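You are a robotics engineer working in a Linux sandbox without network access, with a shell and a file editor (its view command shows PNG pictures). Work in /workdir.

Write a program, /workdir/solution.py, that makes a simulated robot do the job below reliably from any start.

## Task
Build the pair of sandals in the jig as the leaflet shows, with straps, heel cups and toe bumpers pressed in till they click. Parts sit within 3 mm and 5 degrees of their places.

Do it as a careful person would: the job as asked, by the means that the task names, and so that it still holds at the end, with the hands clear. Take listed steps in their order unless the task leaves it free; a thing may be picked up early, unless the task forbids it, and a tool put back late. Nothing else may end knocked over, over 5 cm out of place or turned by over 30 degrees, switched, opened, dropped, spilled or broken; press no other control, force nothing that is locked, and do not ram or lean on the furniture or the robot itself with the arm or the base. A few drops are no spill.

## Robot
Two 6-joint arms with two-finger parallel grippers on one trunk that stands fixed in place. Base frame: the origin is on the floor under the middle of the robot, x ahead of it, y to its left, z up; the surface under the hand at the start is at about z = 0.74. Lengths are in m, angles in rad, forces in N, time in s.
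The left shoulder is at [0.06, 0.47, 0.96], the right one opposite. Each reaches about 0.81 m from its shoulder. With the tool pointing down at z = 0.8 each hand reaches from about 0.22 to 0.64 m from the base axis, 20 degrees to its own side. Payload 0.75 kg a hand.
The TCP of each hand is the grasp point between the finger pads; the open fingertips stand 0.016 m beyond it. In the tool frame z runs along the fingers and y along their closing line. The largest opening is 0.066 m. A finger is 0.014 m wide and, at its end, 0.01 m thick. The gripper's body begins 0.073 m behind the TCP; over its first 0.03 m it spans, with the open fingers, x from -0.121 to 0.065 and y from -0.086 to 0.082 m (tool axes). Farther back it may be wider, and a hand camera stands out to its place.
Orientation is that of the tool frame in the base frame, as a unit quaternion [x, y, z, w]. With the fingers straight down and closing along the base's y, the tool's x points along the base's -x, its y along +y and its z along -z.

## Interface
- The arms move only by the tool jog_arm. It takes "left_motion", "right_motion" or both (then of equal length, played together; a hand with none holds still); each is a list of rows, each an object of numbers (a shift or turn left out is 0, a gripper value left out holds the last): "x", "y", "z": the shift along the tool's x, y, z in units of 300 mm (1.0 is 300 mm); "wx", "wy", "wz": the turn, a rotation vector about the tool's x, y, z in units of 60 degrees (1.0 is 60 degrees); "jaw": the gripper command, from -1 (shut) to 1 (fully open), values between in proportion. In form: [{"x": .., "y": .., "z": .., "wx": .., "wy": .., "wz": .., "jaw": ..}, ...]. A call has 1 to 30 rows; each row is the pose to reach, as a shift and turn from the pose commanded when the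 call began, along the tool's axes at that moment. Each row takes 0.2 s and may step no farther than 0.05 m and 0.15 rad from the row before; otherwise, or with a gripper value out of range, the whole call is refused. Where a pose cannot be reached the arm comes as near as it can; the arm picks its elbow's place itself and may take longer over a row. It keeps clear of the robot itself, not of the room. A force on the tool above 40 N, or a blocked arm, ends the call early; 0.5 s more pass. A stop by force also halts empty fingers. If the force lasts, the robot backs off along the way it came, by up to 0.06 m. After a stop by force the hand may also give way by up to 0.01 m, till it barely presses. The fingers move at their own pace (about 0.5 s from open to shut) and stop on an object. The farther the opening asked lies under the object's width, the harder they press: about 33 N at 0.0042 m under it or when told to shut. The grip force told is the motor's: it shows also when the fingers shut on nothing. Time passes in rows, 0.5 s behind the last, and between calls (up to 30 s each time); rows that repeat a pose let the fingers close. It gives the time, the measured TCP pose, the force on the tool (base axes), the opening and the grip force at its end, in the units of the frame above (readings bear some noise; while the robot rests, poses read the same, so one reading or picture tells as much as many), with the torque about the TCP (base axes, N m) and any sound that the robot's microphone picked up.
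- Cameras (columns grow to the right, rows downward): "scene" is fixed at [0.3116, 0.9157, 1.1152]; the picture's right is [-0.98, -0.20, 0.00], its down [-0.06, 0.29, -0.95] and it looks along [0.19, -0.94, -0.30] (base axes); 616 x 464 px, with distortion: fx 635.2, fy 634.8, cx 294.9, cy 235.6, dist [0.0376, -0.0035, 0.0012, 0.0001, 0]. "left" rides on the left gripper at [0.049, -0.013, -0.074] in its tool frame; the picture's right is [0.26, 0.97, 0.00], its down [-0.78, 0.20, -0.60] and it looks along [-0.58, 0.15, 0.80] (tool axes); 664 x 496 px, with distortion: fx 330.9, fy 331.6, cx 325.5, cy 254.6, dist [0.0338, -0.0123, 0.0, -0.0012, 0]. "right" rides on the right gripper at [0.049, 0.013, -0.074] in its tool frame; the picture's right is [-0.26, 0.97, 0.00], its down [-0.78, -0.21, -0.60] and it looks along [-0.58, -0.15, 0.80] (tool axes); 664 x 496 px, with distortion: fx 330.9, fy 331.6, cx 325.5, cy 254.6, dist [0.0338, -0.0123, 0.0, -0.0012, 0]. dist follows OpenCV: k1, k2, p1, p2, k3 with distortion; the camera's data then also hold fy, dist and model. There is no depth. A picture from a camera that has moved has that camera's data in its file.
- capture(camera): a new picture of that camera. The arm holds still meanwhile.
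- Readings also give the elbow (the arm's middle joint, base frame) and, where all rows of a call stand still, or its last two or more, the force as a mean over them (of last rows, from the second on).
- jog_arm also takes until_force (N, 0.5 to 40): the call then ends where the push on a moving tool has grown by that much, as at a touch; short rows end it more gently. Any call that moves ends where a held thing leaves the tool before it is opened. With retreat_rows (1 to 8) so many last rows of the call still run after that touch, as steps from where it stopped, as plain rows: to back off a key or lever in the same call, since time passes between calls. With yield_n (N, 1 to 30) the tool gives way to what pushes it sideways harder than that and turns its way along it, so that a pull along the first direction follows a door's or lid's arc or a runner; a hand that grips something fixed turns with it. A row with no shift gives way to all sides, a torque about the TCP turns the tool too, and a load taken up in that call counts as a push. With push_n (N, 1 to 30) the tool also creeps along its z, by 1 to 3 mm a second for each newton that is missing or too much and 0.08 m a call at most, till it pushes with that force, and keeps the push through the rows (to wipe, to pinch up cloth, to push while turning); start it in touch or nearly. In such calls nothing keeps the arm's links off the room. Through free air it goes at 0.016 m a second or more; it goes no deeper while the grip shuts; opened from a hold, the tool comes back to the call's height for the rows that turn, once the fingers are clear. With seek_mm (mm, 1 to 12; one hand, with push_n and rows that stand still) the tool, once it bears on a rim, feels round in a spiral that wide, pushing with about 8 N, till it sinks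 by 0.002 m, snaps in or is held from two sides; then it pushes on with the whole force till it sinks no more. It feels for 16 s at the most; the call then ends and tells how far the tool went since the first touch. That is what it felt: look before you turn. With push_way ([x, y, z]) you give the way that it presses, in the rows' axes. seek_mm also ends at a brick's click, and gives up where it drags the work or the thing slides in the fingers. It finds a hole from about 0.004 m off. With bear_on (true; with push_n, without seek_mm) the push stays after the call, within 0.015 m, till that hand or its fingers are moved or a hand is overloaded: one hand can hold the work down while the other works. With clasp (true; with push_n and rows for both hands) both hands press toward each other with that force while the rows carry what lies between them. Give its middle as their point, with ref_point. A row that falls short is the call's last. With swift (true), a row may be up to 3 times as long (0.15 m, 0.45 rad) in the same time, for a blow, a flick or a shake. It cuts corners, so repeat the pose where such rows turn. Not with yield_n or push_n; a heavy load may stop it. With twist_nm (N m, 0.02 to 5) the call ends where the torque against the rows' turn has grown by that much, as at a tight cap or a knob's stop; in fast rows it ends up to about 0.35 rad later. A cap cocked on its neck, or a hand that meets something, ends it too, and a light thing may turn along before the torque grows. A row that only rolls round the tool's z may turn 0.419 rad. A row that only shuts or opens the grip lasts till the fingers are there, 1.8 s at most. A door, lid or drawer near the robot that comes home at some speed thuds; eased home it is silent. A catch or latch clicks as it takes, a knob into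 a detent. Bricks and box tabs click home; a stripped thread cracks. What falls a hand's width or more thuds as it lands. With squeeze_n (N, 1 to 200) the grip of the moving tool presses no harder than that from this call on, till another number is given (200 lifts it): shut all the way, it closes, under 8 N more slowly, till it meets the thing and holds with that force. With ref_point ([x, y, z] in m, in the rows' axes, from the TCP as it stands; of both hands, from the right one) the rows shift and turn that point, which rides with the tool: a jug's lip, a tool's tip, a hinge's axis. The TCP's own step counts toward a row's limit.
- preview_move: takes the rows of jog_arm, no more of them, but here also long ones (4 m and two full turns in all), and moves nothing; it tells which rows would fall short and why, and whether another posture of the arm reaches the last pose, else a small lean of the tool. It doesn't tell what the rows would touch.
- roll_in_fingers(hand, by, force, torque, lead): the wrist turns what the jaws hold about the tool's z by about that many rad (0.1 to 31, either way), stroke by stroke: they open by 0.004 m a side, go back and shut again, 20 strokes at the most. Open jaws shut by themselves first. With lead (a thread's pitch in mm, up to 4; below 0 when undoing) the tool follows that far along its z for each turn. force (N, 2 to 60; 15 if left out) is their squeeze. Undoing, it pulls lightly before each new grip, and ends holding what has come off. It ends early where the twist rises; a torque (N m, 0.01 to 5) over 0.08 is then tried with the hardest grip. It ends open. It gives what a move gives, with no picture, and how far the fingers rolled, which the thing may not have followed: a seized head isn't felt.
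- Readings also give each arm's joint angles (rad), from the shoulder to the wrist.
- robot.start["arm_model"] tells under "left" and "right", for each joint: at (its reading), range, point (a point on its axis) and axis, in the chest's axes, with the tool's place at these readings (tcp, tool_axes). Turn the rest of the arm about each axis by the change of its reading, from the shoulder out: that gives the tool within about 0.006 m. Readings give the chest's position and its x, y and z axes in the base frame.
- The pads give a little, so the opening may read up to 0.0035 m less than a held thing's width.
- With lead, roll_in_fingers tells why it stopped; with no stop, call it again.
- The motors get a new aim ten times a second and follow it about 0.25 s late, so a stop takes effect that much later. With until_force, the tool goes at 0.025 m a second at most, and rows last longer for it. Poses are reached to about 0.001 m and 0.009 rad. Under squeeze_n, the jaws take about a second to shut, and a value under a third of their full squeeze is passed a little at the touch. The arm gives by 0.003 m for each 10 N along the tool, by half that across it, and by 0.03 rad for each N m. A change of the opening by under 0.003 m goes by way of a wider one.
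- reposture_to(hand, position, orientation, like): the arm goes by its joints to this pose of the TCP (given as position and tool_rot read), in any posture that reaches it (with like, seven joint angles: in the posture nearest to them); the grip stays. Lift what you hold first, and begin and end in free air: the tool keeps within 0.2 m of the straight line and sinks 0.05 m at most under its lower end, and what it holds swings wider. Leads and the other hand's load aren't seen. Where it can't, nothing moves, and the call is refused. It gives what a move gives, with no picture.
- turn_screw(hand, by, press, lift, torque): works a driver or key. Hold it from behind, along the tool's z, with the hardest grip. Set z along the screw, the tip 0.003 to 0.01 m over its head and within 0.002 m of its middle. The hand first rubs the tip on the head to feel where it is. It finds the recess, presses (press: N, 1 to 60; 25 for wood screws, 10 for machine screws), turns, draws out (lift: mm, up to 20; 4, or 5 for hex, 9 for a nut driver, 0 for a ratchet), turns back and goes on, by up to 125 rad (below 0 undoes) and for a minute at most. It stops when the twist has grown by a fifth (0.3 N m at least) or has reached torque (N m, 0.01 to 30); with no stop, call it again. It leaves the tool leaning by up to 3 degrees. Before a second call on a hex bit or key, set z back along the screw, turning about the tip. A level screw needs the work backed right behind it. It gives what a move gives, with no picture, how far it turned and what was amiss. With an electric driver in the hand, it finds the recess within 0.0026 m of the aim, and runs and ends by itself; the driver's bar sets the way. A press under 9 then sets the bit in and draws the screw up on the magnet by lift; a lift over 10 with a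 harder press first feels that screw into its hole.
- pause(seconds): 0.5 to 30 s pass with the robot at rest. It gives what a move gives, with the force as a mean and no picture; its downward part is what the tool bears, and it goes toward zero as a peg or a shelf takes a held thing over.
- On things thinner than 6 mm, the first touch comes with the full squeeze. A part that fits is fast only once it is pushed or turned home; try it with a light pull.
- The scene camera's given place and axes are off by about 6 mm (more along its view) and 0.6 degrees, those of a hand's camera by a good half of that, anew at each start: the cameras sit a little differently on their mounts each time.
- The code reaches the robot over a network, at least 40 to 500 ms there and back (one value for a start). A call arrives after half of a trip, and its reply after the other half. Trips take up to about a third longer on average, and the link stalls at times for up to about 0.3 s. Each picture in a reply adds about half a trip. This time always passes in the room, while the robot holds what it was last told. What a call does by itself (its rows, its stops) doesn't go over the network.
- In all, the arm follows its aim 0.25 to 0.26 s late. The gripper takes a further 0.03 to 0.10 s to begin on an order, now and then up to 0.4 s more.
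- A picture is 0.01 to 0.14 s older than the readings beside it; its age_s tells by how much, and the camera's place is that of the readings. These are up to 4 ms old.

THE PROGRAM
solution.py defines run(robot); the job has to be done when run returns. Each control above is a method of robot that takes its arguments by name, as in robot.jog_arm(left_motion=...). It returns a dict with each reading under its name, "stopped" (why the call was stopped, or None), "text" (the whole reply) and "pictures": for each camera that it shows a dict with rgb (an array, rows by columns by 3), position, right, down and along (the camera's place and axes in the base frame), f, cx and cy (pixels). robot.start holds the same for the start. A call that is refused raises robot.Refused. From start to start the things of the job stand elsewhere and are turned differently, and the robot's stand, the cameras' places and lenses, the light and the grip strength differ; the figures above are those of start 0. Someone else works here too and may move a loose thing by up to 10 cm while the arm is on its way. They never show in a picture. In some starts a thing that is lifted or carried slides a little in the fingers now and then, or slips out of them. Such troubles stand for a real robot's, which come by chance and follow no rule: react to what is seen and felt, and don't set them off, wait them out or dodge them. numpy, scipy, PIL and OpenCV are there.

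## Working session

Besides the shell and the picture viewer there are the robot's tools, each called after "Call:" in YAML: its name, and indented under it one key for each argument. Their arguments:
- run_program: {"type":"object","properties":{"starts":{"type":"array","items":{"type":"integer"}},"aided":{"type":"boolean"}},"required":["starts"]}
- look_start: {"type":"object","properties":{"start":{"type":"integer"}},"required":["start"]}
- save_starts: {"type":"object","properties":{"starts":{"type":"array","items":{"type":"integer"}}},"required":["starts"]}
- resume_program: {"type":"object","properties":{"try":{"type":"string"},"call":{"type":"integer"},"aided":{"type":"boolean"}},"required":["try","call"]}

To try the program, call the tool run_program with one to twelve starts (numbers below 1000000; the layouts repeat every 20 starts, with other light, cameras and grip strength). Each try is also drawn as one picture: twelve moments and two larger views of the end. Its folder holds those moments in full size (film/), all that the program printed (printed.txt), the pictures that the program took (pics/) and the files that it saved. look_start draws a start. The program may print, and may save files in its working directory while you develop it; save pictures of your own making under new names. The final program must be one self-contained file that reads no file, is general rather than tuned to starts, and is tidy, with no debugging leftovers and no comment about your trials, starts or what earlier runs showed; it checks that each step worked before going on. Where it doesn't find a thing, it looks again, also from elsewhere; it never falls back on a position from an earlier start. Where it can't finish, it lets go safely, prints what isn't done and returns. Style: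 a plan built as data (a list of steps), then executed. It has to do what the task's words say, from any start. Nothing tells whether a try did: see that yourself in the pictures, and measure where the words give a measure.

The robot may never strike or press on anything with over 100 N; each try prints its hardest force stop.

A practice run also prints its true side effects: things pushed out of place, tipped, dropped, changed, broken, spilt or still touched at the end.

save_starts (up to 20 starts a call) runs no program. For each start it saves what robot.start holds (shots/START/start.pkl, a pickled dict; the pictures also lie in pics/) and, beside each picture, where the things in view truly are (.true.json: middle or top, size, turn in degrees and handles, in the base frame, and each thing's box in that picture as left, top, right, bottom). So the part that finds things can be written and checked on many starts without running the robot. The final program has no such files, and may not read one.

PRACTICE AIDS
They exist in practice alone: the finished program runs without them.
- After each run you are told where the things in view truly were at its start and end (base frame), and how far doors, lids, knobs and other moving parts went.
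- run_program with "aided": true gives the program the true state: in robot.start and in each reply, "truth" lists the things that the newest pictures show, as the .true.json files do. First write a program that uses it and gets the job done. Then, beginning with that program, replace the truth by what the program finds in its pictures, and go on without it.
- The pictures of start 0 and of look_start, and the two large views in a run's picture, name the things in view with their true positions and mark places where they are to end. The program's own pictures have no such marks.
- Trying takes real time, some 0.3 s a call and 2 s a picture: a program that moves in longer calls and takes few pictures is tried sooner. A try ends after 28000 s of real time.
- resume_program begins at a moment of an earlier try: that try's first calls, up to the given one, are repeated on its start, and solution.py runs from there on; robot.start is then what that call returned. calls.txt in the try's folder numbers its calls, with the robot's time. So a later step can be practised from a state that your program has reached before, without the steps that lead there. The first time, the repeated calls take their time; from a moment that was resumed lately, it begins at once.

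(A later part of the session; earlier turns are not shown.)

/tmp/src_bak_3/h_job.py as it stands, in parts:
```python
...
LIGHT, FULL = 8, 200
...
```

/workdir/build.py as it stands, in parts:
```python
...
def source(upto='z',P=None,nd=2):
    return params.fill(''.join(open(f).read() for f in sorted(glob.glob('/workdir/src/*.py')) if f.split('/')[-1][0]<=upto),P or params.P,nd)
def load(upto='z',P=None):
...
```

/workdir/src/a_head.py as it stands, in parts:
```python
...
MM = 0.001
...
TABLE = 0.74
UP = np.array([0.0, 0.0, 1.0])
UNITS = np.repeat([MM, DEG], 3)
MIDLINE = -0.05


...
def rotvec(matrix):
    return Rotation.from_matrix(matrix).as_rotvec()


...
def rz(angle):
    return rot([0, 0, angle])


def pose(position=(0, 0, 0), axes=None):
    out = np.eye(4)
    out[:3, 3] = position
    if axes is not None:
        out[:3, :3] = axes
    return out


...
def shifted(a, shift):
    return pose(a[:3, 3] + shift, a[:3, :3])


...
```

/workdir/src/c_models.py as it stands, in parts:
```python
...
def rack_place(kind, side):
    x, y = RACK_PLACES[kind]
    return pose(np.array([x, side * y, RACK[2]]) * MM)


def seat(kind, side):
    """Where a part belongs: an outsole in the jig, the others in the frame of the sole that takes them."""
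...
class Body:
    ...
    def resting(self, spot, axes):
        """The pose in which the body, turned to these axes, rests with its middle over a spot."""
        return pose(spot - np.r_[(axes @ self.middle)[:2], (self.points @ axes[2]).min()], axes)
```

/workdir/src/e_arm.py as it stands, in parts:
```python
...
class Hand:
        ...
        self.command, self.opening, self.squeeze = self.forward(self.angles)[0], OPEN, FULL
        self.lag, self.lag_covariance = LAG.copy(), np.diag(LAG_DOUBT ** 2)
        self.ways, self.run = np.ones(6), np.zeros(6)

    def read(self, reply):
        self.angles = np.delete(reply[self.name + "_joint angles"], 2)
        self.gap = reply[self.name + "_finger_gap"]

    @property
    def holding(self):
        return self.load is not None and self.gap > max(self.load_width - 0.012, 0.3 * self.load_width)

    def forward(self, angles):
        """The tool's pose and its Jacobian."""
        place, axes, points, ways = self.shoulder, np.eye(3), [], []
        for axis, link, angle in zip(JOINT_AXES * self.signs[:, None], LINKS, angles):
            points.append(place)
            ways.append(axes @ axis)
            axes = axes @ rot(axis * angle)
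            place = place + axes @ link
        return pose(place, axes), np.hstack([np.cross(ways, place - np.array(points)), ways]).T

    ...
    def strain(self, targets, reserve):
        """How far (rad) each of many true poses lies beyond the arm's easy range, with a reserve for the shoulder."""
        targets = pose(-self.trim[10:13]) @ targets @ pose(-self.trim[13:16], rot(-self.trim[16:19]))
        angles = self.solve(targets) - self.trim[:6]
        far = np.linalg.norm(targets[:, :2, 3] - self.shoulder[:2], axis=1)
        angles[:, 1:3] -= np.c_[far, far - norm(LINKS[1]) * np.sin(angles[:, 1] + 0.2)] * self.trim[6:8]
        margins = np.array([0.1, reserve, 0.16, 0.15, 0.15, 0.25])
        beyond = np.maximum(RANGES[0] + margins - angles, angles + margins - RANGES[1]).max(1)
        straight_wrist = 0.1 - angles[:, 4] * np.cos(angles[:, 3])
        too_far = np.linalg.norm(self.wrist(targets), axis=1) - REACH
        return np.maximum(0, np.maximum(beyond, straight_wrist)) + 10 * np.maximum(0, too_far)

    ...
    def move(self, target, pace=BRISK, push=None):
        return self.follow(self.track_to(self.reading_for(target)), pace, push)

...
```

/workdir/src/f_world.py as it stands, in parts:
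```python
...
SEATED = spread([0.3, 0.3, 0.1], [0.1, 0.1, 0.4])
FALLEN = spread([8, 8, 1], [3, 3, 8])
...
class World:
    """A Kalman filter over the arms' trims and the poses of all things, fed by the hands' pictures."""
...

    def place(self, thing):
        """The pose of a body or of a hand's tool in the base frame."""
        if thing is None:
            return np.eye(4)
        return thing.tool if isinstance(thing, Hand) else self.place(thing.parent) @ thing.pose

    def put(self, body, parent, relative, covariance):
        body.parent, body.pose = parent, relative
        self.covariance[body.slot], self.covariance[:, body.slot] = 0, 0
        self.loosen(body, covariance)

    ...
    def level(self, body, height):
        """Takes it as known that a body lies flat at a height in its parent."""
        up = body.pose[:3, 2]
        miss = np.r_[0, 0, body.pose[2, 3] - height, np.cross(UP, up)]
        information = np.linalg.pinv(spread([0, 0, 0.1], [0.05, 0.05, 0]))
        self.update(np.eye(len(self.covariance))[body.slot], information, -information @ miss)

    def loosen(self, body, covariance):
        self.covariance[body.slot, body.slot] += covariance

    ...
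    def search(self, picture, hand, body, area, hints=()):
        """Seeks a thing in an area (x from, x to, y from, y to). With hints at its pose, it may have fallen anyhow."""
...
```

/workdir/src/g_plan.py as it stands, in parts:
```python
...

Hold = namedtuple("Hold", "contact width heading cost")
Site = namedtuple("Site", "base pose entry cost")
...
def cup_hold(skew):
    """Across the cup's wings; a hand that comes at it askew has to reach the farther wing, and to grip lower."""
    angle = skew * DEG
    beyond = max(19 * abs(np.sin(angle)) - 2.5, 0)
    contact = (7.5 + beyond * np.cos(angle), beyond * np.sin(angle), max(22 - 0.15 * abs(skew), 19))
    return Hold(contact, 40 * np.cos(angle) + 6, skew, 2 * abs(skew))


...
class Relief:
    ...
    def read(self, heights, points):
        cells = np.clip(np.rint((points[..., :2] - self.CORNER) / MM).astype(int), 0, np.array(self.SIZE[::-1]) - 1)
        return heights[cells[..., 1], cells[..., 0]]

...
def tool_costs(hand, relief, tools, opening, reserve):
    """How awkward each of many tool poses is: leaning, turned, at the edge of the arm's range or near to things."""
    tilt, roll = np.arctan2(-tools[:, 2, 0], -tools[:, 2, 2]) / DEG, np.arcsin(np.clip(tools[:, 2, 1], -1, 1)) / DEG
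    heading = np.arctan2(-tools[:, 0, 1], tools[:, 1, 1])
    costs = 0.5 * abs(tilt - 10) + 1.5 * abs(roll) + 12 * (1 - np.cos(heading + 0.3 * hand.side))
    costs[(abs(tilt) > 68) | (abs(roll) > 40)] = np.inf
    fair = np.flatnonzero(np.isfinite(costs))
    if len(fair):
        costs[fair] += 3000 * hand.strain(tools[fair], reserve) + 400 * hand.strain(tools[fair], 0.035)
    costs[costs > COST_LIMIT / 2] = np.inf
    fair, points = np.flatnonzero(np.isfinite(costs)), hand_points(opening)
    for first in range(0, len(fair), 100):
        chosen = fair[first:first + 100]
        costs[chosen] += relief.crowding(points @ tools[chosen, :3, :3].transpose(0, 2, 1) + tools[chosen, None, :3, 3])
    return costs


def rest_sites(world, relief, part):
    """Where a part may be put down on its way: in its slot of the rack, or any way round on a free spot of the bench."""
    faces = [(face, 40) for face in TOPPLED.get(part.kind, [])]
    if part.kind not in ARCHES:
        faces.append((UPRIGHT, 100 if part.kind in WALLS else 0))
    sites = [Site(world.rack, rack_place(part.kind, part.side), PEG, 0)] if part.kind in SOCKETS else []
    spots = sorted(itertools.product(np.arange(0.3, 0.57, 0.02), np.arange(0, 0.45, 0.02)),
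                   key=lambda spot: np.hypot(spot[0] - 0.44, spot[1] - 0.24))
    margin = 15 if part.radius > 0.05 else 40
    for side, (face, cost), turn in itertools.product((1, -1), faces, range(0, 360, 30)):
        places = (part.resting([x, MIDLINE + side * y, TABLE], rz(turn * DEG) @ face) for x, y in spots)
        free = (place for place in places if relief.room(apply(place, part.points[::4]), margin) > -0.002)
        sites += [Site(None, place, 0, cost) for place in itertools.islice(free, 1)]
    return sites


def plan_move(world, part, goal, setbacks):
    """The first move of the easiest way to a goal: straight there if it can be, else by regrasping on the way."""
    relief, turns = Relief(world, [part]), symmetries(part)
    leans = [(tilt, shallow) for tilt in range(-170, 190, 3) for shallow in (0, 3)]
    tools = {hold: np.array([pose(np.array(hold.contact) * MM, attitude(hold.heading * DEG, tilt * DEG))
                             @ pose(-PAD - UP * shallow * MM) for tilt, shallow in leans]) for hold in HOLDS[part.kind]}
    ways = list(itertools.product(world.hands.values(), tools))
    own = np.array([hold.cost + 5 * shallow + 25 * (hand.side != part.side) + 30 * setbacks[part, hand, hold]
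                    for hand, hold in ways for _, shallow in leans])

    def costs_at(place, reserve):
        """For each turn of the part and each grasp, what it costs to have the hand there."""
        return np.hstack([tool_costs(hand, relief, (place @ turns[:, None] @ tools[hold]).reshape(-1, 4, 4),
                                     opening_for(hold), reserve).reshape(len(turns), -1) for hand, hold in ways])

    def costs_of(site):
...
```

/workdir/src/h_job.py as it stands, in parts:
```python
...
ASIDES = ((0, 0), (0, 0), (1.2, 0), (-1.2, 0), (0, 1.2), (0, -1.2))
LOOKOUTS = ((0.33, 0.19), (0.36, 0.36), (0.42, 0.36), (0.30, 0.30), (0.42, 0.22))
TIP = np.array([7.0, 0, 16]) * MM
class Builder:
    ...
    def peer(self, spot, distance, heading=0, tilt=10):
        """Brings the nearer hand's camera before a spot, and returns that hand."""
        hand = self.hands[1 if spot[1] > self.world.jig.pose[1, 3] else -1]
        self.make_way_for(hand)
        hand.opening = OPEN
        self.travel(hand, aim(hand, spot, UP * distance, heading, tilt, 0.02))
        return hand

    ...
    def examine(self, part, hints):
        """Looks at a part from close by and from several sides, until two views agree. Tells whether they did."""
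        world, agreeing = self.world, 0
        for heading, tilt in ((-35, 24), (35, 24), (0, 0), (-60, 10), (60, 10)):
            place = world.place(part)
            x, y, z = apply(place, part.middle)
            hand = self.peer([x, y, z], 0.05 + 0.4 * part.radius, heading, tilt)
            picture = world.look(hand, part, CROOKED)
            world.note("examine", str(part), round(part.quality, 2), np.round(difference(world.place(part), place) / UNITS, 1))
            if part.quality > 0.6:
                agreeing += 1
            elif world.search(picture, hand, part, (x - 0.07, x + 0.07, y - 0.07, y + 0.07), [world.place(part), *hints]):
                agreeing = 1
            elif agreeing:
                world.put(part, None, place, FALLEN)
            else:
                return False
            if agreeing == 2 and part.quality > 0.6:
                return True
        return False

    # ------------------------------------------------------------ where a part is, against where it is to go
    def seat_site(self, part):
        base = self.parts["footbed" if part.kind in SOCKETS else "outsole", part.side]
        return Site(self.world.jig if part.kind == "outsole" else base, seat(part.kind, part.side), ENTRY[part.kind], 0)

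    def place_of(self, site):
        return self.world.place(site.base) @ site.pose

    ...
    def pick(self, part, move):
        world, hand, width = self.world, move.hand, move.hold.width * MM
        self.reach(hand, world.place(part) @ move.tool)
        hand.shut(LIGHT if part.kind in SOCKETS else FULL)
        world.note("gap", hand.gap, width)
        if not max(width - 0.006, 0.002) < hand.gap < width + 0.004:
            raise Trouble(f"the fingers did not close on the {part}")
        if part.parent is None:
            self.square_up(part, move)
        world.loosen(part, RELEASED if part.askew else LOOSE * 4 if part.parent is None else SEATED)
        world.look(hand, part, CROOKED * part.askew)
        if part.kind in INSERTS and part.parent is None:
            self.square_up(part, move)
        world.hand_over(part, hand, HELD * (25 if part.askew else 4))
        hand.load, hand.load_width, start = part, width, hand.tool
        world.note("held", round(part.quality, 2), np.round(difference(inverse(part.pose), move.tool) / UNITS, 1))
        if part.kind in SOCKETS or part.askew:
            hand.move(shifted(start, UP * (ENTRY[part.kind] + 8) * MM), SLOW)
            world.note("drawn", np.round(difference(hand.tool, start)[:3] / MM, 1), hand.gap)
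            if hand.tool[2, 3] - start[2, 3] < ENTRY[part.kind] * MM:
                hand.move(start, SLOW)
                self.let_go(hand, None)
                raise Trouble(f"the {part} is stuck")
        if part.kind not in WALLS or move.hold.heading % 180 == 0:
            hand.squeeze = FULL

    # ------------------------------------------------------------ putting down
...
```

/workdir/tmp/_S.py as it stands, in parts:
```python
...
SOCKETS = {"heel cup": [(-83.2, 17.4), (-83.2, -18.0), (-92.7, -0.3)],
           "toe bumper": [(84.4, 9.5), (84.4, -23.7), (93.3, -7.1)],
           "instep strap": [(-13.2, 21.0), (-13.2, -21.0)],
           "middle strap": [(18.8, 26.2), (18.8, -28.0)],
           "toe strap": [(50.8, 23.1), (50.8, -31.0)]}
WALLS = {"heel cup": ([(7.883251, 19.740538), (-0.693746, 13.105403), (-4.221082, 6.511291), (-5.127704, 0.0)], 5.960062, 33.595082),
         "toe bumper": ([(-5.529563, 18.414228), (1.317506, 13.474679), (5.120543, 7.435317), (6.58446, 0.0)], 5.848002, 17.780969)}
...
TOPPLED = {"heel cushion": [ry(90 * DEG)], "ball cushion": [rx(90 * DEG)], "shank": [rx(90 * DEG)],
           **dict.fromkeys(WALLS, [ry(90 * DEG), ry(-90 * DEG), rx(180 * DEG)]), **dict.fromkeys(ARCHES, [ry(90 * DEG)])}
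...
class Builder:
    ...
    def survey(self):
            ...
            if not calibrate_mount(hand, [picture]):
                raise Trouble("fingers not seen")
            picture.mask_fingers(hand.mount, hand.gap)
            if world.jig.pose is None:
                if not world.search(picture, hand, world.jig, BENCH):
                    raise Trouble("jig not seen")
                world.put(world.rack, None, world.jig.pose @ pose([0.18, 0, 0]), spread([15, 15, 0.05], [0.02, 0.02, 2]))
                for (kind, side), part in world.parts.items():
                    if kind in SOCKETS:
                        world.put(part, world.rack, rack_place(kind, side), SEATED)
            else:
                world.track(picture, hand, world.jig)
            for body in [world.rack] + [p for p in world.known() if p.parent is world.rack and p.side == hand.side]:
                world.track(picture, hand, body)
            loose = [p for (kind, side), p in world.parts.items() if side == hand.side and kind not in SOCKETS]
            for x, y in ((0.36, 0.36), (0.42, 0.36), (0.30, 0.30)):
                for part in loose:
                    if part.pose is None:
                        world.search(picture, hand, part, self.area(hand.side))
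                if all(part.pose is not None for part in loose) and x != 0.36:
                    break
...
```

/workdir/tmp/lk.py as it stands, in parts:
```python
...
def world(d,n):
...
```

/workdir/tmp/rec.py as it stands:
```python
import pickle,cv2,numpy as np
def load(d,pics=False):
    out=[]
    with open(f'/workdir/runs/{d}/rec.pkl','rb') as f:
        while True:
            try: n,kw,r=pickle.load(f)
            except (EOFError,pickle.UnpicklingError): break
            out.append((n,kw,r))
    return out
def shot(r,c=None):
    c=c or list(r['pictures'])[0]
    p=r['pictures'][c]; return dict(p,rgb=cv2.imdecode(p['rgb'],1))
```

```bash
        spot = np.array([WALLS[part.kind][0][-1][0] * MM if part.kind in WALLS else 0, 0, part.box[1, 2]])
        home = apply(self.place_of(self.seat_site(part)), spot)
        axes = aim(hand, home, TIP, 0, 10, 0.06)[:3, :3]

        def tool(place, height):
            return pose(apply(place, spot) + UP * height, axes) @ pose(-TIP)

        self.make_way_for(hand)
        hand.opening = 0
        self.travel(hand, tool(world.place(part), 0.02))
        world.look(hand)
        for attempt in range(6):
            hand.approach(tool(world.place(part), 0.007))
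            miss = difference(hand.tool, tool(world.place(part), 0))
            world.note("press", str(part), round(part.quality, 2), np.round(miss[:3] / MM, 1))
            if norm(miss[:2]) < (1.3 + 0.2 * attempt) * MM:
                break
        clicks = self.link.clicks
        for push in (5, 10, 16, 22):
            hand.move(tool(self.place_of(self.seat_site(part)), 0), SLOW, push)
            world.note("  pushed", push, np.round(difference(hand.tool, tool(self.place_of(self.seat_site(part)), 0))[:3] / MM, 1), self.link.clicks)
            if self.link.clicks > clicks:
                break
        hand.release(0, 0.025)

    def click_in(self, part):
        """Presses this part, then the others, until as many clicks have been heard as parts are fitted."""
        world = self.world
        fitted = [other for other in self.parts.values() if other.kind in SOCKETS and self.is_in(other)]
        for other in sorted(fitted, key=lambda other: norm(world.place(other)[:3, 3] - world.place(part)[:3, 3])):
            if self.link.clicks < len(fitted):
                self.press(other)
        if self.link.clicks < len(fitted):
            world.lose(part)
            self.locate(part)
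            if not self.is_in(part) or self.miss(part, self.seat_site(part))[1] > 3:
                self.link.clicks = len(fitted) - 1
                return False
        self.link.clicks = len(fitted)
        return True

    # ------------------------------------------------------------ the steps

    def fit(self, kind, side):
        """Brings a part to its place from wherever it is, until it is seen, and where it clicks heard, to be in."""
        world = self.world
        self.part = part = self.parts[kind, side]
        for _ in range(8):
            if part.pose is None:
                self.locate(part)
            site = self.seat_site(part)
            if self.is_in(part) and (kind not in SOCKETS or self.click_in(part)):
                world.loosen(part, SEATED * (kind in SOCKETS) * 100)
                world.level(part, site.pose[2, 3] + MM * (kind in SOCKETS))
                self.part, part.askew = None, False
                return
            move = plan_move(world, part, site, self.setbacks)
            part.pose = part.pose @ move.symmetry
            if self.sight(part, move):
                self.setbacks[part, move.hand, move.hold] += 1
                self.pick(part, move)
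                self.put(move.hand, move.site)
        raise Trouble(f"the {part} will not go into its place")

    def check(self, kinds, side):
        """Looks over a layer of one sandal, and fits anew what is not in its place."""
        world = self.world
        hand = self.peer(apply(world.place(self.parts["outsole", side]), [0, 0, 0.02]), 0.09)
        seen = world.look(hand).seen
        for kind in kinds:
            part = self.parts[kind, side]
            if part not in seen and part.pose is not None:
                hand = self.peer(apply(world.place(part), part.middle), 0.06)
                seen |= world.look(hand, part, RELEASED).seen
            world.note("check", str(part), part in seen, round(part.quality, 2))
            if part not in seen:
                world.lose(part)
            self.fit(kind, side)

    def set_aside(self, hand):
        """Puts the held part down at the handiest free site or, failing that, straight below."""
        world, part = self.world, hand.load
        relief = Relief(world)
        sites = rest_sites(world, relief, part)
        with suppress(Trouble):
            if sites:
                tools = np.array([self.tool_for(part, site, 2) for site in sites])
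                costs = tool_costs(hand, relief, tools, hand.load_width + FINGER_PLAY, 0.03) + [site.cost for site in sites]
                if costs.min() < COST_LIMIT:
                    self.put(hand, sites[np.argmin(costs)])
        if hand.holding:
            with suppress(Trouble):
                hand.move(shifted(hand.tool, -UP * max(relief.room(apply(world.place(part), part.points)), 0)), SLOW, 1.5)

    def recover(self):
        """Frees the hands after a trouble. The part that was being worked on is then to be sought anew."""
        for hand in self.hands.values():
            if hand.holding:
                self.set_aside(hand)
        if self.part is not None:
            self.world.lose(self.part)
        for hand in self.hands.values():
            hand.load, hand.squeeze = None, FULL
            if hand.tool[2, 3] < 0.88 or 0.002 < hand.gap and hand.opening == 0:
                with suppress(Trouble):
                    hand.release(hand.gap + FINGER_PLAY if hand.gap > 0.002 else 0, 0.04)

    def do(self, step):
        """Carries out a step, starting it anew after each trouble. Tells whether it worked."""
        for _ in range(ATTEMPTS):
            try:
                getattr(self, step.action)(*step.arguments)
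                return True
            except Trouble as trouble:
                print(f"Trouble: {trouble}.")
                self.recover()
        return False


def run(robot):
    builder = Builder(robot)
    finished = all(builder.do(step) for step in PLAN)
    for hand in builder.hands.values():
        with suppress(Trouble):
            builder.park(hand)
    if finished:
        print("Both sandals are built.")
    else:
        missing = [str(part) for part in builder.parts.values() if not builder.is_in(part)]
        print("Not done:", ", ".join(missing) or "the last check of the sandals")
''')
EOF
cat > dev.py <<'EOF'


# ================= development harness (not part of the final program)
import pickle as _pk, time as _tm, sys as _sys, os as _os, traceback as _tb
_INJECT = @INJECT@


class _Rec:
    def __init__(self, robot):
        self._r, self.start, self.Refused, self.n, self.t, self.pics = robot, robot.start, robot.Refused, 0, 0, 0
        self.f, self.last, self.truth = open("rec.pkl", "wb"), robot.start, robot.start.get("truth")
        self._dump("start", {}, robot.start)

    def _dump(self, name, kw, r):
        r = dict(r)
        if r.get("pictures"):
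            r["pictures"] = {c: dict(p, rgb=cv2.imencode(".png", p["rgb"], [cv2.IMWRITE_PNG_COMPRESSION, 1])[1]) for c, p in r["pictures"].items()}
        _pk.dump((name, kw, r), self.f); self.f.flush()

    def __getattr__(self, name):
        def call(**kw):
            r = getattr(self._r, name)(**kw)
            self.n += 1; self.t = r.get("time", self.t); self.pics += name == "capture"
            self.last = r if name != "capture" else self.last
            if r.get("stopped") or r.get("heard") or "out of reach" in r["text"]:
                print(f"   !! [{self.n}]", r.get("stopped"), r.get("heard"), "REACH" * ("out of reach" in r["text"]), r.get("left_contact_force"), r.get("right_contact_force"))
            self._dump(name, kw, r)
            return r
        return call


def _note(self, *words):
    print(f"[{self.link.robot.n}]", *[round(w, 4 if w < 0.07 else 2) if isinstance(w, float) else w for w in words], flush=True)


World.note = _note
_name = lambda t: None if t is None else t.name if isinstance(t, Hand) else str(t)


def _state(w):
    return dict(cov=w.covariance.copy(), clicks=w.link.clicks, hands={h.name: dict({k: v for k, v in vars(h).items() if k not in ("link", "load")}, load=_name(h.load)) for h in w.hands.values()},
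                bodies={str(x): (_name(x.parent), x.pose, x.askew, x.last_place) for x in w.bodies})


def _restore(w, st):
    things = {None: None, **{h.name: h for h in w.hands.values()}, **{str(x): x for x in w.bodies}}
    w.covariance, w.link.clicks = st["cov"].copy(), st["clicks"]
    for h in w.hands.values():
        vars(h).update(st["hands"][h.name]); h.load = things[h.load]; h.trim = h.trim.copy()
    for x in w.bodies:
        parent, x.pose, x.askew, x.last_place = st["bodies"][str(x)]; x.parent = things[parent]
    return things


_look, _do, _send, _run = World.look, Builder.do, Hand.send, run
_looks, _drops, _rng = [], {}, np.random.default_rng()


def _look2(self, hand, subject=None, extra=NOTHING, distance=0.2):
    _pk.dump(dict(n=self.link.robot.n + 1, before=_state(self), hand=hand.name, subject=_name(subject), extra=extra, distance=distance,
                  caller=_sys._getframe(1).f_code.co_name), _looks[0])
    _looks[0].flush()
    return _look(self, hand, subject, extra, distance)


def _do2(self, step):
    self.world.note("== STEP", step.action, *[a for a in step.arguments if not isinstance(a, dict)])
    return _do(self, step)


def _send2(self, rows, openings=()):
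    name = str(self.load)
    if self.load is not None and name in _drops and len(rows) > 2:
        _drops[name] -= 1
        if _drops[name] < 0:
            del _drops[name]
            rows, load, self.load = rows[:_rng.integers(1, len(rows) + 1)], self.load, None
            print("   !! INJECT", name)
            _send(self, rows + [rows[-1]] * 5, [0] * len(rows) + [min(OPEN, self.gap + 0.012)] * 3)
            self.load, rows, openings = load, [self.command] * 3, ()
    return _send(self, rows, openings)


World.look, Builder.do, Hand.send = _look2, _do2, _send2


def run(robot):
    np.set_printoptions(suppress=True, linewidth=200)
    cv2.setNumThreads(1)
    t = _tm.time()
    out, rec = _sys.stdout, _Rec(robot)
    _looks[:] = [open("looks.pkl", "wb")]
    _drops.clear()
    for kinds, count in _INJECT:
        for name in _rng.choice([s + k for k in kinds for s in ("left ", "right ")], count, replace=False):
            _drops[str(name)] = _rng.integers(1, 4) if name.split(" ", 1)[1] in SOCKETS else _rng.integers(0, 3)
    _sys.stdout = open("log.txt", "w")
    try:
        _run(rec)
    except BaseException:
        _tb.print_exc(file=_sys.stdout)
        print("CRASH", _tb.format_exc()[-300:], file=out)
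    _sys.stdout.close()
    _sys.stdout = out
    print(*[l.strip()[:60] for l in open("log.txt") if l.startswith(("Trouble", "Not done", "Both"))][-6:])
    print("calls", rec.n, "pics", rec.pics, "real", round(_tm.time() - t), "cpu", round(_tm.process_time()))
EOF
cat > mk.py <<'EOF'
import build,sys,re
src=build.source()
if 'final' in sys.argv: src=''.join(l for l in src.splitlines(True) if not re.search(r'world\.note\(|# note$',l.rstrip()))
else: src='import os\nfor _k in("OMP_NUM_THREADS","OPENBLAS_NUM_THREADS"): os.environ[_k]="1"\n'+src+open('/workdir/dev.py').read().replace('@INJECT@',sys.argv[1] if len(sys.argv)>1 else '[]')
open('/workdir/solution.py','w').write(src); compile(src,'solution.py','exec'); print(len(src.split('\n')),'lines')
EOF
python -c "import pyflakes" 2>&1; python -c "import pycodestyle" 2>&1; cat tmp/t6.py | head -30
```

```text
Traceback (most recent call last):
  File "<string>", line 1, in <module>
    import pyflakes
ModuleNotFoundError: No module named 'pyflakes'
Traceback (most recent call last):
  File "<string>", line 1, in <module>
    import pycodestyle
ModuleNotFoundError: No module named 'pycodestyle'
import sys,time; sys.path[:0]=['/workdir/tmp','/workdir']
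import rec,build,numpy as np
S=build.load(); R=rec.load('009_start1')
class Rb: start=R[0][2]
B=S.Builder(Rb); W=B.world; B.note=lambda *a: print(*a)
W.put(W.jig,None,S.pose([.465,-.05,.74]),S.SEATED); W.put(W.rack,None,S.pose([.64,-.05,.74]),S.SEATED)
for (k,s),p in W.parts.items():
    if k in S.SOCKETS: W.put(p,W.rack,S.rack_place(k,s),S.SEATED)
for k,s,x,y,a in (('outsole',1,.487,.14,-4),('footbed',1,.445,.25,-10),('heel cushion',1,.517,.38,0),('ball cushion',1,.579,.366,7),('shank',1,.464,.372,-29),('outsole',-1,.482,-.233,-4),('footbed',-1,.48,-.358,10),('heel cushion',-1,.343,-.425,0),('ball cushion',-1,.455,-.483,70),('shank',-1,.467,-.441,80)):
    W.put(W.parts[k,s],None,S.pose([x,y,.74],S.rz(a*S.DEG)),S.SEATED)
for h in B.hands.values(): h.trim[1]=float(sys.argv[1]) if len(sys.argv)>1 else 0
for st in S.PLAN:
    p=W.parts[st]; t=time.time(); g=B.choose_grasp(p)
    h=g.hand; a=W.place(p)@g.tool; b=B.goal(p)@g.tool; rl=S.Relief(W,[p]); pts=S.hand_points(min(.066,g.width+.014))
    print('    ',round(time.time()-t,2),np.round(h.solve(h.reading_for(a)),2),np.round(h.solve(h.reading_for(b)),2),[round(rl.room(S.apply(x,pts),m)*1e3,1) for x in (a,b) for m in (0,5)])
    W.put(p,B.base_of(p),S.seat(*st),S.SEATED)
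```

```bash
cd /workdir; cat > tmp/ed.py <<'EOF'
def edit(p,*pairs):
    p='/workdir/src/'+p; s=open(p).read()
    for a,b in pairs:
        assert s.count(a)==1,(p,a,s.count(a)); s=s.replace(a,b)
    open(p,'w').write(s)
def between(p,a,b):
    s=open('/workdir/src/'+p).read(); i=s.index(a); j=s.index(b,i) if b else len(s); return s[i:j]
EOF
cd tmp; python - <<'EOF'
from ed import *
edit('a_head.py',('MIDLINE = -0.05\n',''))
edit('f_world.py',('''    def place(self, thing):''','''    @property
    def midline(self):
        """The y that parts the left hand's half of the bench from the right hand's."""
        return 0.0 if self.jig.pose is None else self.jig.pose[1, 3]

    def place(self, thing):'''))
edit('g_plan.py',('[x, MIDLINE + side * y, TABLE]','[x, world.midline + side * y, TABLE]'),
 ('"contact width heading cost")','"contact width heading cost squeeze", defaults=[FULL])'),
 ('skew, 2 * abs(skew))','skew, 2 * abs(skew), LIGHT if abs(skew) > 10 else FULL)'),
 ("and to grip lower.","and to grip low and lightly."))
p='h_job.py'
s=open('/workdir/src/'+p).read().replace('MIDLINE','self.world.midline').replace('self.world.jig.pose[1, 3]','self.world.midline'); open('/workdir/src/'+p,'w').write(s)
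edit(p,("((0.33, 0.19),","((0.33, 0.17),"),
 ('''        if part.kind not in WALLS or move.hold.heading % 180 == 0:
            hand.squeeze = FULL
''','''        hand.squeeze = move.hold.squeeze
'''),
 ('''                world.loosen(part, SEATED * (kind in SOCKETS) * 100)
                world.level(part, site.pose[2, 3] + MM * (kind in SOCKETS))
''','''                if kind in SOCKETS:
                    world.put(part, site.base, shifted(site.pose, UP * MM), SEATED)
                else:
                    world.level(part, site.pose[2, 3])
'''),
 ('''                self.put(move.hand, move.site)
''','''                self.put(move.hand, move.site)
                self.setbacks[part, move.hand, move.hold] -= 1
'''),
 ("        world, agreeing = self.world, 0\n","        world, agreeing, failures = self.world, 0, 0\n"),
 ('''            elif agreeing:
                world.put(part, None, place, FALLEN)
            else:
                return False
            if agreeing == 2 and part.quality > 0.6:
                return True
        return False
''','''            else:
                failures += 1
                world.put(part, None, place, FALLEN)
            if 2 in (agreeing, failures):
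                break
        return agreeing == 2
'''))
EOF
cat > t6.py <<'EOF'
import sys,time; sys.path[:0]=['/workdir/tmp','/workdir']
import rec,build,numpy as np
S=build.load(); R=rec.load('009_start1'); np.set_printoptions(suppress=True,precision=2,linewidth=200)
class Rb: start=R[0][2]
B=S.Builder(Rb); W=B.world; S.World.note=lambda s,*a: print(*[tuple(np.round(x[1:3],0).tolist()) if isinstance(x,S.Hold) else x for x in a],end=' ')
W.put(W.jig,None,S.pose([.465,-.05,.74]),S.SEATED); W.put(W.rack,None,S.pose([.64,-.05,.74]),S.SEATED)
for (k,s),p in W.parts.items():
    if k in S.SOCKETS: W.put(p,W.rack,S.rack_place(k,s),S.SEATED)
for k,s,x,y,a in (('outsole',1,.487,.14,-4),('footbed',1,.445,.25,-10),('heel cushion',1,.517,.38,0),('ball cushion',1,.579,.366,7),('shank',1,.464,.372,-29),('outsole',-1,.482,-.233,-4),('footbed',-1,.48,-.358,10),('heel cushion',-1,.343,-.425,0),('ball cushion',-1,.455,-.483,70),('shank',-1,.467,-.441,80)):
    W.put(W.parts[k,s],None,S.pose([x,y,.74],S.rz(a*S.DEG)),S.SEATED)
for h in B.hands.values(): h.trim[1]=float(sys.argv[1]) if len(sys.argv)>1 else 0
def route(p):
    for hop in range(4):
        t=time.time()
        try: m=S.plan_move(W,p,B.seat_site(p),B.setbacks)
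        except S.Trouble as e: print('FAIL',e); return
        h=m.hand; a=W.place(p)@m.symmetry@m.tool; b=B.place_of(m.site)@m.tool
        tl=lambda a:round(np.arctan2(-a[2,0],-a[2,2])/S.DEG)
        print('tilts',tl(a),tl(b),'%.1fs'%(time.time()-t),m.site.base,m.site.cost)
        if m.site.base not in (None,W.rack): return
        W.put(p,None,B.place_of(m.site),S.SEATED)
for st in S.PLAN:
    if st.action!='fit': continue
    p=W.parts[tuple(st.arguments)]
    if len(sys.argv)>2:
        if p.side==1 and p.kind in sys.argv[2:]:
            for face in S.TOPPLED[p.kind]:
                for yaw in (0,70,150,260):
                    print('--',np.round(S.rotvec(face)/S.DEG),yaw); W.put(p,None,p.resting([.5,.14,.74],S.rz(yaw*S.DEG)@face),S.SEATED); route(p)
    else: route(p)
    W.put(p,B.seat_site(p).base,S.seat(*st.arguments),S.SEATED)
EOF
export OMP_NUM_THREADS=1 MALLOC_TRIM_THRESHOLD_=2000000000 MALLOC_MMAP_THRESHOLD_=2000000000; python t6.py; grep -h 'grasp left heel cup\|grasp right heel cup\|grasp left toe bumper' ../runs/018_*/log.txt | cut -d' ' -f3- | sort | awk 'NR%2' | tr '\n' ';'
```

```text
plan left outsole left (54, 0) (10, 0) cost 1 start 0 end 1 site 0 tilts 10 10 1.1s jig 0
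plan right outsole right (54, 0) (10, 0) cost 1 start 1 end 1 site 0 tilts 10 10 0.1s jig 0
plan right shank right (10, 0) (10, 0) cost 7 start 7 end 1 site 0 tilts 10 10 0.7s right outsole 0
plan left shank left (10, 0) (10, 0) cost 1 start 0 end 1 site 0 tilts 10 10 0.9s left outsole 0
plan left heel cushion left (22, 0) (10, 0) cost 0 start 0 end 0 site 0 tilts 10 10 2.7s left outsole 0
plan left ball cushion left (22, 0) (22, 0) cost 14 start 7 end 7 site 0 tilts 22 22 0.6s left outsole 0
plan right heel cushion right (22, 0) (10, 0) cost 0 start 0 end 0 site 0 tilts 10 10 2.6s right outsole 0
plan right ball cushion right (22, 0) (10, 0) cost 5 start 5 end 1 site 0 tilts 10 10 0.5s right outsole 0
plan right footbed right (54, 0) (10, 0) cost 1 start 0 end 1 site 0 tilts 10 10 0.1s right outsole 0
plan left footbed left (54, 0) (10, 0) cost 1 start 0 end 1 site 0 tilts 10 10 0.1s left outsole 0
plan right heel cup right (46.0, 0.0) (40, 0) cost 31 start 16 end 16 site 0 tilts 40 40 1.0s right footbed 0
plan left heel cup right (43.0, 24.0) (58, 3) cost 399 start 31 end 31 site 88 tilts 58 58 23.5s None 100
plan left heel cup right (46.0, 0.0) (10, 0) cost 29 start 3 end 1 site 0 tilts 10 10 1.5s left footbed 0
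plan right toe bumper right (44, 0) (19, 0) cost 10 start 5 end 5 site 0 tilts 19 19 0.5s right footbed 0
plan left toe bumper left (44, 0) (43, 0) cost 34 start 17 end 17 site 0 tilts 43 43 0.8s left footbed 0
plan left toe strap left (60, 0) (34, 0) cost 30 start 18 end 13 site 0 tilts 34 34 0.3s left footbed 0
plan left middle strap left (60, 0) (16, 0) cost 12 start 9 end 4 site 0 tilts 16 16 0.2s left footbed 0
plan left instep strap left (48, 0) (25, 0) cost 16 start 8 end 8 site 0 tilts 25 25 0.4s left footbed 0
plan right toe strap right (60, 0) (1, 0) cost 15 start 10 end 5 site 0 tilts 1 1 0.4s right footbed 0
plan right middle strap right (60, 0) (10, 0) cost 6 start 6 end 1 site 0 tilts 10 10 0.5s right footbed 0
plan right instep strap right (48, 0) (10, 0) cost 1 start 1 end 1 site 0 tilts 10 10 0.2s right footbed 0
left heel cup right 106 tilt 58 skew 20;left heel cup right 109 tilt 61 skew 20;left heel cup right 112 tilt 58 skew 24;left heel cup right 118 tilt 61 skew 24;left heel cup right 124 tilt 58 skew 24;left heel cup right 169 tilt 61 skew 24;left heel cup right 219 tilt 58 skew 24;left heel cup right 656 tilt 61 skew 8;left toe bumper left 41 tilt 40 skew 0;left toe bumper left 41 tilt 40 skew 0;left toe bumper left 44 tilt 43 skew 0;left toe bumper left 44 tilt 43 skew 0;left toe bumper left 44 tilt 43 skew 0;left toe bumper left 570 tilt 67 skew -12;right heel cup right 41 tilt 40 skew 0;right heel cup right 41 tilt 40 skew 0;right heel cup right 41 tilt 40 skew 0;right heel cup right 41 tilt 40 skew 0;right heel cup right 41 tilt 40 skew 0;right heel cup right 44 tilt 43 skew 0;right heel cup right 44 tilt 43 skew 0;
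```

```bash
cd /workdir/tmp; export OMP_NUM_THREADS=1; python - <<'EOF'
import sys,re; sys.path[:0]=['/workdir/tmp','/workdir']
import rec,numpy as np; np.set_printoptions(suppress=True,precision=2,linewidth=200)
for s in range(4,16):
    L=open(f'/workdir/runs/018_start{s}/log.txt').read().split('== STEP'); R=None
    for blk in L:
        if blk.startswith(' heel cup 1') or blk.startswith(' toe bumper 1') and s in(4,5):
            R=R or rec.load(f'018_start{s}')
            g=re.search(r'grasp .*? (\w+) (\d+ tilt.*)',blk); h=g[1]
            f=lambda w:[np.array(R[int(n)][2][h+'_joint angles'])[[1,3,4,5,6]] for n in re.findall(r'\[(\d+)\] '+w,blk)[-1:]]
            print(s,blk[:10],g[2],f('gap'),f('sink'),len(re.findall('try',blk)),'TROUBLE' in blk)
EOF
```

```text
Traceback (most recent call last):
  File "<stdin>", line 8, in <module>
TypeError: 'NoneType' object is not subscriptable
```

```bash
cd /workdir/tmp; export OMP_NUM_THREADS=1; python - <<'EOF'
import sys,re; sys.path[:0]=['/workdir/tmp','/workdir']
import rec,numpy as np; np.set_printoptions(suppress=True,precision=2,linewidth=200)
for s in range(4,16):
    L=open(f'/workdir/runs/018_start{s}/log.txt').read().split('== STEP'); R=None
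    for blk in L:
        if blk.startswith(' heel cup 1') or blk.startswith(' toe bumper 1') and s in(4,5):
            R=R or rec.load(f'018_start{s}')
            g=re.search(r'grasp .*? (\w+) (\d+ tilt.*)',blk)
            if not g: continue
            h=g[1]
            f=lambda w:[np.array(R[int(n)][2][h+'_joint angles'])[[1,3,4,5,6]] for n in re.findall(r'\[(\d+)\] '+w,blk)[-1:]]
            print(s,blk[:10],g[2],f('gap'),f('sink'),len(re.findall('try',blk)),'TROUBLE' in blk)
EOF
```

```text
5  heel cup  627 tilt 61 skew 8 [] [] 0 True
5  toe bumpe 570 tilt 67 skew -12 [array([ 1.11,  1.11, -1.97,  0.56,  2.19])] [array([ 1.16,  0.93, -1.44,  0.84,  1.48])] 23 False
6  heel cup  158 tilt 64 skew 24 [array([ 1.21,  0.81, -1.36,  0.3 ,  1.61])] [] 0 True
7  heel cup  169 tilt 61 skew 24 [array([ 1.21,  0.78, -1.17,  0.32,  1.37])] [array([ 0.78,  1.7 , -1.91,  0.7 ,  2.48])] 4 False
8  heel cup  109 tilt 61 skew 20 [array([ 1.2 ,  0.79, -1.19,  0.36,  1.52])] [array([ 0.8 ,  1.68, -1.74,  0.76,  2.47])] 2 False
9  heel cup  112 tilt 58 skew 24 [array([ 1.21,  0.75, -0.99,  0.32,  1.17])] [] 0 True
10  heel cup  219 tilt 58 skew 24 [array([ 1.23,  0.69, -0.82,  0.38,  1.03])] [] 0 True
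11  heel cup  118 tilt 61 skew 24 [array([ 1.2 ,  0.8 , -1.26,  0.29,  1.4 ])] [array([ 0.78,  1.7 , -1.89,  0.68,  2.42])] 5 False
12  heel cup  124 tilt 58 skew 24 [array([ 1.21,  0.73, -0.95,  0.33,  1.16])] [array([ 0.74,  1.71, -1.92,  0.55,  2.46])] 2 False
13  heel cup  107 tilt 58 skew 20 [array([ 1.21,  0.76, -1.09,  0.36,  1.29])] [array([ 0.79,  1.66, -1.71,  0.64,  2.3 ])] 2 False
14  heel cup  120 tilt 58 skew 24 [array([ 1.21,  0.76, -0.93,  0.33,  1.06])] [array([ 0.74,  1.71, -1.75,  0.51,  2.19])] 3 False
15  heel cup  106 tilt 58 skew 20 [array([ 1.2 ,  0.76, -1.05,  0.36,  1.27])] [array([ 0.78,  1.66, -1.68,  0.67,  2.31])] 1 False
```

```bash
cd /workdir/tmp; export OMP_NUM_THREADS=1 MALLOC_TRIM_THRESHOLD_=2000000000 MALLOC_MMAP_THRESHOLD_=2000000000; python - <<'EOF'
from ed import *
edit('e_arm.py',("[0.1, reserve, 0.16, 0.15, 0.15, 0.25]","[0.1, reserve, 0.16, 0.8, 0.18, 0.25]"),
("        straight_wrist = 0.1 - angles[:, 4] * np.cos(angles[:, 3])\n",""),
("np.maximum(0, np.maximum(beyond, straight_wrist))","np.maximum(0, beyond)"))
edit('g_plan.py',("costs = 0.5 * abs(tilt - 10) + 1.5","costs = 0.5 * abs(tilt - 10) + 15 * (tilt < 5) + 1.5"))
EOF
(python t6.py | tail -11; for t in -0.05 0.05; do python t6.py $t | grep 'cup\|bumper\|FAIL'; done) > o1.txt 2>&1 & timeout 560 python t6.py 0 "heel cushion" "ball cushion" shank "toe strap" "instep strap" > o2.txt 2>&1; wait; cat o1.txt; cut -c6- o2.txt
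```

```text
plan left footbed left (54, 0) (10, 0) cost 1 start 0 end 1 site 0 tilts 10 10 0.1s left outsole 0
plan right heel cup right (46.0, 0.0) (40, 0) cost 31 start 16 end 16 site 0 tilts 40 40 1.1s right footbed 0
plan left heel cup right (43.0, 24.0) (58, 3) cost 143 start 31 end 24 site 0 tilts 58 58 1.4s left footbed 0
plan right toe bumper right (44, 0) (19, 0) cost 10 start 5 end 5 site 0 tilts 19 19 0.3s right footbed 0
plan left toe bumper left (44, 0) (43, 0) cost 34 start 17 end 17 site 0 tilts 43 43 0.3s left footbed 0
plan left toe strap left (60, 0) (34, 0) cost 30 start 18 end 13 site 0 tilts 34 34 0.1s left footbed 0
plan left middle strap left (60, 0) (16, 0) cost 12 start 9 end 4 site 0 tilts 16 16 0.1s left footbed 0
plan left instep strap left (48, 0) (25, 0) cost 16 start 8 end 8 site 0 tilts 25 25 0.3s left footbed 0
plan right toe strap right (60, 0) (22, 0) cost 18 start 12 end 7 site 0 tilts 22 22 0.1s right footbed 0
plan right middle strap right (60, 0) (10, 0) cost 6 start 6 end 1 site 0 tilts 10 10 0.1s right footbed 0
plan right instep strap right (48, 0) (10, 0) cost 1 start 1 end 1 site 0 tilts 10 10 0.1s right footbed 0
plan right heel cup right (46.0, 0.0) (43, 0) cost 34 start 17 end 17 site 0 tilts 43 43 1.0s right footbed 0
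plan left heel cup right (7, 42) (55, 3) cost 261 start 48 end 24 site 0 tilts 55 55 28.5s left footbed 0
plan right toe bumper right (44, 0) (19, 0) cost 10 start 5 end 5 site 0 tilts 19 19 0.4s right footbed 0
plan left toe bumper left (44, 0) (49, 0) cost 41 start 21 end 20 site 0 tilts 49 49 0.4s left footbed 0
plan right heel cup right (46.0, 0.0) (40, 0) cost 31 start 16 end 16 site 0 tilts 40 40 1.0s right footbed 0
plan left heel cup right (44.0, 20.0) (58, 0) cost 115 start 26 end 24 site 0 tilts 58 58 1.2s left footbed 0
plan right toe bumper right (44, 0) (19, 0) cost 10 start 5 end 5 site 0 tilts 19 19 0.4s right footbed 0
plan left toe bumper left (44, 0) (43, 0) cost 34 start 17 end 17 site 0 tilts 43 43 0.4s left footbed 0
0.  0.  0.] 0
left shank left (48, 90) (55, 3) cost 124 start 53 end 31 site 0 tilts -35 55 2.7s left outsole 0
0.  0.  0.] 70
left shank left (48, -90) (-47, 3) cost 116 start 17 end 59 site 0 tilts 43 -47 0.6s left outsole 0
0.  0.  0.] 150
left shank left (48, -90) (61, 3) cost 118 start 44 end 34 site 0 tilts -29 61 0.7s left outsole 0
0.  0.  0.] 260
left shank left (48, 90) (-47, 3) cost 116 start 17 end 59 site 0 tilts 43 -47 0.6s left outsole 0
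0. 90.  0.] 0
left heel cushion left (22, 0) (-35, 0) cost 67 start 23 end 44 site 0 tilts 55 -35 2.2s left outsole 0
0. 90.  0.] 70
left heel cushion left (22, 0) (67, 0) cost 71 start 43 end 29 site 0 tilts -23 67 2.2s left outsole 0
0. 90.  0.] 150
left heel cushion left (22, 0) (61, 0) cost 84 start 58 end 26 site 0 tilts -29 61 2.4s left outsole 0
0. 90.  0.] 260
left heel cushion left (22, 0) (52, 0) cost 74 start 53 end 21 site 0 tilts -38 52 2.4s left outsole 0
0.  0.  0.] 0
left ball cushion left (32, 90) (142, 0) cost 233 start 29 end 43 site 17 tilts 52 -38 13.8s None 0
left ball cushion left (22, 0) (22, 0) cost 16 start 9 end 7 site 0 tilts 22 22 0.8s left outsole 0
0.  0.  0.] 70
left ball cushion left (32, -90) (139, 3) cost 240 start 20 end 44 site 23 tilts 49 -41 10.8s None 0
left ball cushion left (22, 0) (22, 0) cost 16 start 9 end 7 site 0 tilts 22 22 0.7s left outsole 0
0.  0.  0.] 150
left ball cushion left (32, 90) (-131, 0) cost 234 start 50 end 23 site 23 tilts -41 49 11.9s None 0
left ball cushion left (22, 0) (22, 0) cost 16 start 9 end 7 site 0 tilts 22 22 0.9s left outsole 0
0.  0.  0.] 260
left ball cushion left (32, -90) (148, 0) cost 225 start 24 end 40 site 17 tilts 58 -32 10.5s None 0
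left ball cushion left (22, 0) (22, 0) cost 16 start 9 end 7 site 0 tilts 22 22 0.8s left outsole 0
0. 90.  0.] 0
left toe strap left (60, 0) (100, 0) cost 227 start 1 end 1 site 2 tilts 10 10 1.3s None 40
left toe strap left (60, 0) (55, 0) cost 66 start 38 end 28 site 0 tilts -35 55 0.1s left footbed 0
0. 90.  0.] 70
left toe strap left (60, 0) (52, 0) cost 77 start 50 end 27 site 0 tilts -38 52 0.1s left footbed 0
0. 90.  0.] 150
left toe strap left (60, 0) (58, 0) cost 171 start 141 end 30 site 0 tilts -32 58 0.1s left footbed 0
0. 90.  0.] 260
left toe strap left (60, 0) (100, 0) cost 237 start 10 end 1 site 2 tilts 10 10 1.2s None 40
left toe strap left (60, 0) (55, 0) cost 66 start 38 end 28 site 0 tilts -35 55 0.2s left footbed 0
0. 90.  0.] 0
left instep strap left (48, 0) (100, 0) cost 222 start 1 end 0 site 13 tilts 10 10 1.1s None 40
left instep strap left (48, 0) (58, 0) cost 61 start 36 end 25 site 0 tilts -32 58 0.1s left footbed 0
0. 90.  0.] 70
left instep strap left (48, 0) (52, 0) cost 72 start 50 end 22 site 0 tilts -38 52 0.2s left footbed 0
0. 90.  0.] 150
left instep strap left (48, 0) (61, 0) cost 84 start 58 end 26 site 0 tilts -29 61 0.1s left footbed 0
0. 90.  0.] 260
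left instep strap left (48, 0) (100, 0) cost 232 start 10 end 0 site 13 tilts 10 10 1.2s None 40
left instep strap left (48, 0) (58, 0) cost 61 start 36 end 25 site 0 tilts -32 58 0.1s left footbed 0
```

```bash
cd /workdir/tmp; export OMP_NUM_THREADS=1 MALLOC_TRIM_THRESHOLD_=2000000000 MALLOC_MMAP_THRESHOLD_=2000000000; cat > t8.py <<'EOF'
import sys,time,re,pickle; sys.path[:0]=['/workdir/tmp','/workdir']
import rec,build,numpy as np
S=build.load(); R=rec.load('009_start1'); np.set_printoptions(suppress=True,precision=2,linewidth=200)
class Rb: start=R[0][2]
B=S.Builder(Rb); w=B.world; S.World.note=lambda s,*a: print(*[tuple(np.round(x[1:3],0).tolist()) if isinstance(x,S.Hold) else x for x in a[2:]],end=' ')
S.DIRECT_LIMIT=2000
for s in range(4,16):
    m=re.search(r'\[(\d+)\] == STEP heel cup 1',open(f'/workdir/runs/018_start{s}/log.txt').read())
    if not m: continue
    st=pickle.load(open(f'/workdir/runs/018_start{s}/state_{m[1]}.pkl','rb'))
    T={None:None,**{h.name:h for h in w.hands.values()},**{str(b):b for b in w.bodies}}
    for h in w.hands.values(): h.trim=st['hands'][h.name]['trim']
    for b in w.bodies: b.parent,b.pose=T[st['bodies'][str(b)][0]],st['bodies'][str(b)][1]
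    p=w.parts['heel cup',1]; print(s,w.hands[-1].trim[[1,2,4,6,7]]*1e3,w.hands[1].trim[[1,2,4,6,7]]*1e3,end=' ')
    try: S.plan_move(w,p,B.seat_site(p),B.setbacks)
    except S.Trouble as e: print(e)
    print()
EOF
python t8.py
```

```text
4 [-2.11  4.75 18.39  2.77 -0.93] [ 5.07 -1.73 14.77  0.47 -6.41] Traceback (most recent call last):
  File "/workdir/tmp/t8.py", line 15, in <module>
    try: S.plan_move(w,p,B.seat_site(p),B.setbacks)
         ~~~~~~~~~~~^^^^^^^^^^^^^^^^^^^^^^^^^^^^^^^
  File "/workdir/tmp/_S.py", line 1289, in plan_move
    start, sites, ends = costs_at(world.place(part), 0.012), [goal], [costs_of(goal).min(0)]
                                                                      ~~~~~~~~^^^^^^
  File "/workdir/tmp/_S.py", line 1287, in costs_of
    return costs_at(shifted(world.place(site.base) @ site.pose, UP * 0.002), 0.06 if site.entry == PEG else 0.03)
                            ~~~~~~~~~~~^^^^^^^^^^^
  File "/workdir/tmp/_S.py", line 953, in place
    return thing.tool if isinstance(thing, Hand) else self.place(thing.parent) @ thing.pose
                                                      ~~~~~~~~~~~~~~~~~~~~~~~~~^~~~~~~~~~~~
ValueError: matmul: Input operand 1 does not have enough dimensions (has 0, gufunc core with signature (n?,k),(k,m?)->(n?,m?) requires 1)
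```

```bash
cd /workdir/tmp; export OMP_NUM_THREADS=1 MALLOC_TRIM_THRESHOLD_=2000000000 MALLOC_MMAP_THRESHOLD_=2000000000; sed -i 's/for s in range(4,16)/for s in range(6,16)/' t8.py; python t8.py
```

```text
6 [  3.37   0.91 -26.59   4.18  -8.42] [ -4.31   7.76   2.73   5.2  -14.64] right (43.0, 24.0) (61, 3) cost 143 start 29 end 26 site 0 
7 [ -4.54   6.7  -14.46   2.18 -14.59] [-3.99  0.8  15.85 -2.38 -0.46] right (43.0, 24.0) (61, 3) cost 147 start 33 end 26 site 0 
8 [ -0.57  -6.44  23.59   8.19 -24.34] [ 6.42 -7.3  22.51 -7.24  6.67] right (44.0, 20.0) (61, 0) cost 124 start 34 end 26 site 0 
9 [-10.54  11.8   26.3    6.96 -15.96] [ -0.32   2.95  -6.47  -3.15 -10.2 ] right (43.0, 24.0) (58, 0) cost 126 start 29 end 24 site 0 
10 [  1.26   6.91 -22.51   3.2  -10.2 ] [  7.87 -10.39  18.13  -3.8  -18.03] right (43.0, 24.0) (61, 3) cost 148 start 35 end 26 site 0 
11 [ -6.13  -0.21  10.65   4.34 -12.28] [ -7.09   3.34   3.38   2.53 -10.12] right (43.0, 24.0) (61, 0) cost 133 start 34 end 26 site 0 
12 [ 2.48  6.63  3.15 -3.01  3.69] [  4.05   0.15 -18.52   1.53 -10.51] right (44.0, 20.0) (61, 3) cost 140 start 34 end 26 site 0 
13 [-8.22 -5.46 62.55  7.95 -7.54] [ 4.36 -2.68  8.   -6.78 10.62] right (44.0, 20.0) (58, 0) cost 122 start 32 end 24 site 0 
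14 [ -5.85   2.12   7.48   5.5  -11.05] [  1.15  -1.79 -16.39  -0.3   -3.08] right (43.0, 24.0) (58, 0) cost 135 start 38 end 24 site 0 
15 [-0.71  3.58 42.89 -3.17  9.09] [ -0.27   6.42  -2.33  -4.16 -16.92] right (44.0, 20.0) (58, 0) cost 120 start 31 end 24 site 0 
```

```bash
cd /workdir/tmp; python - <<'EOF'
from ed import *
edit('g_plan.py',("hold.cost + 5 * shallow","hold.cost + 15 * shallow"))
EOF
cd ..; python mk.py
```

```text
1878 lines
```

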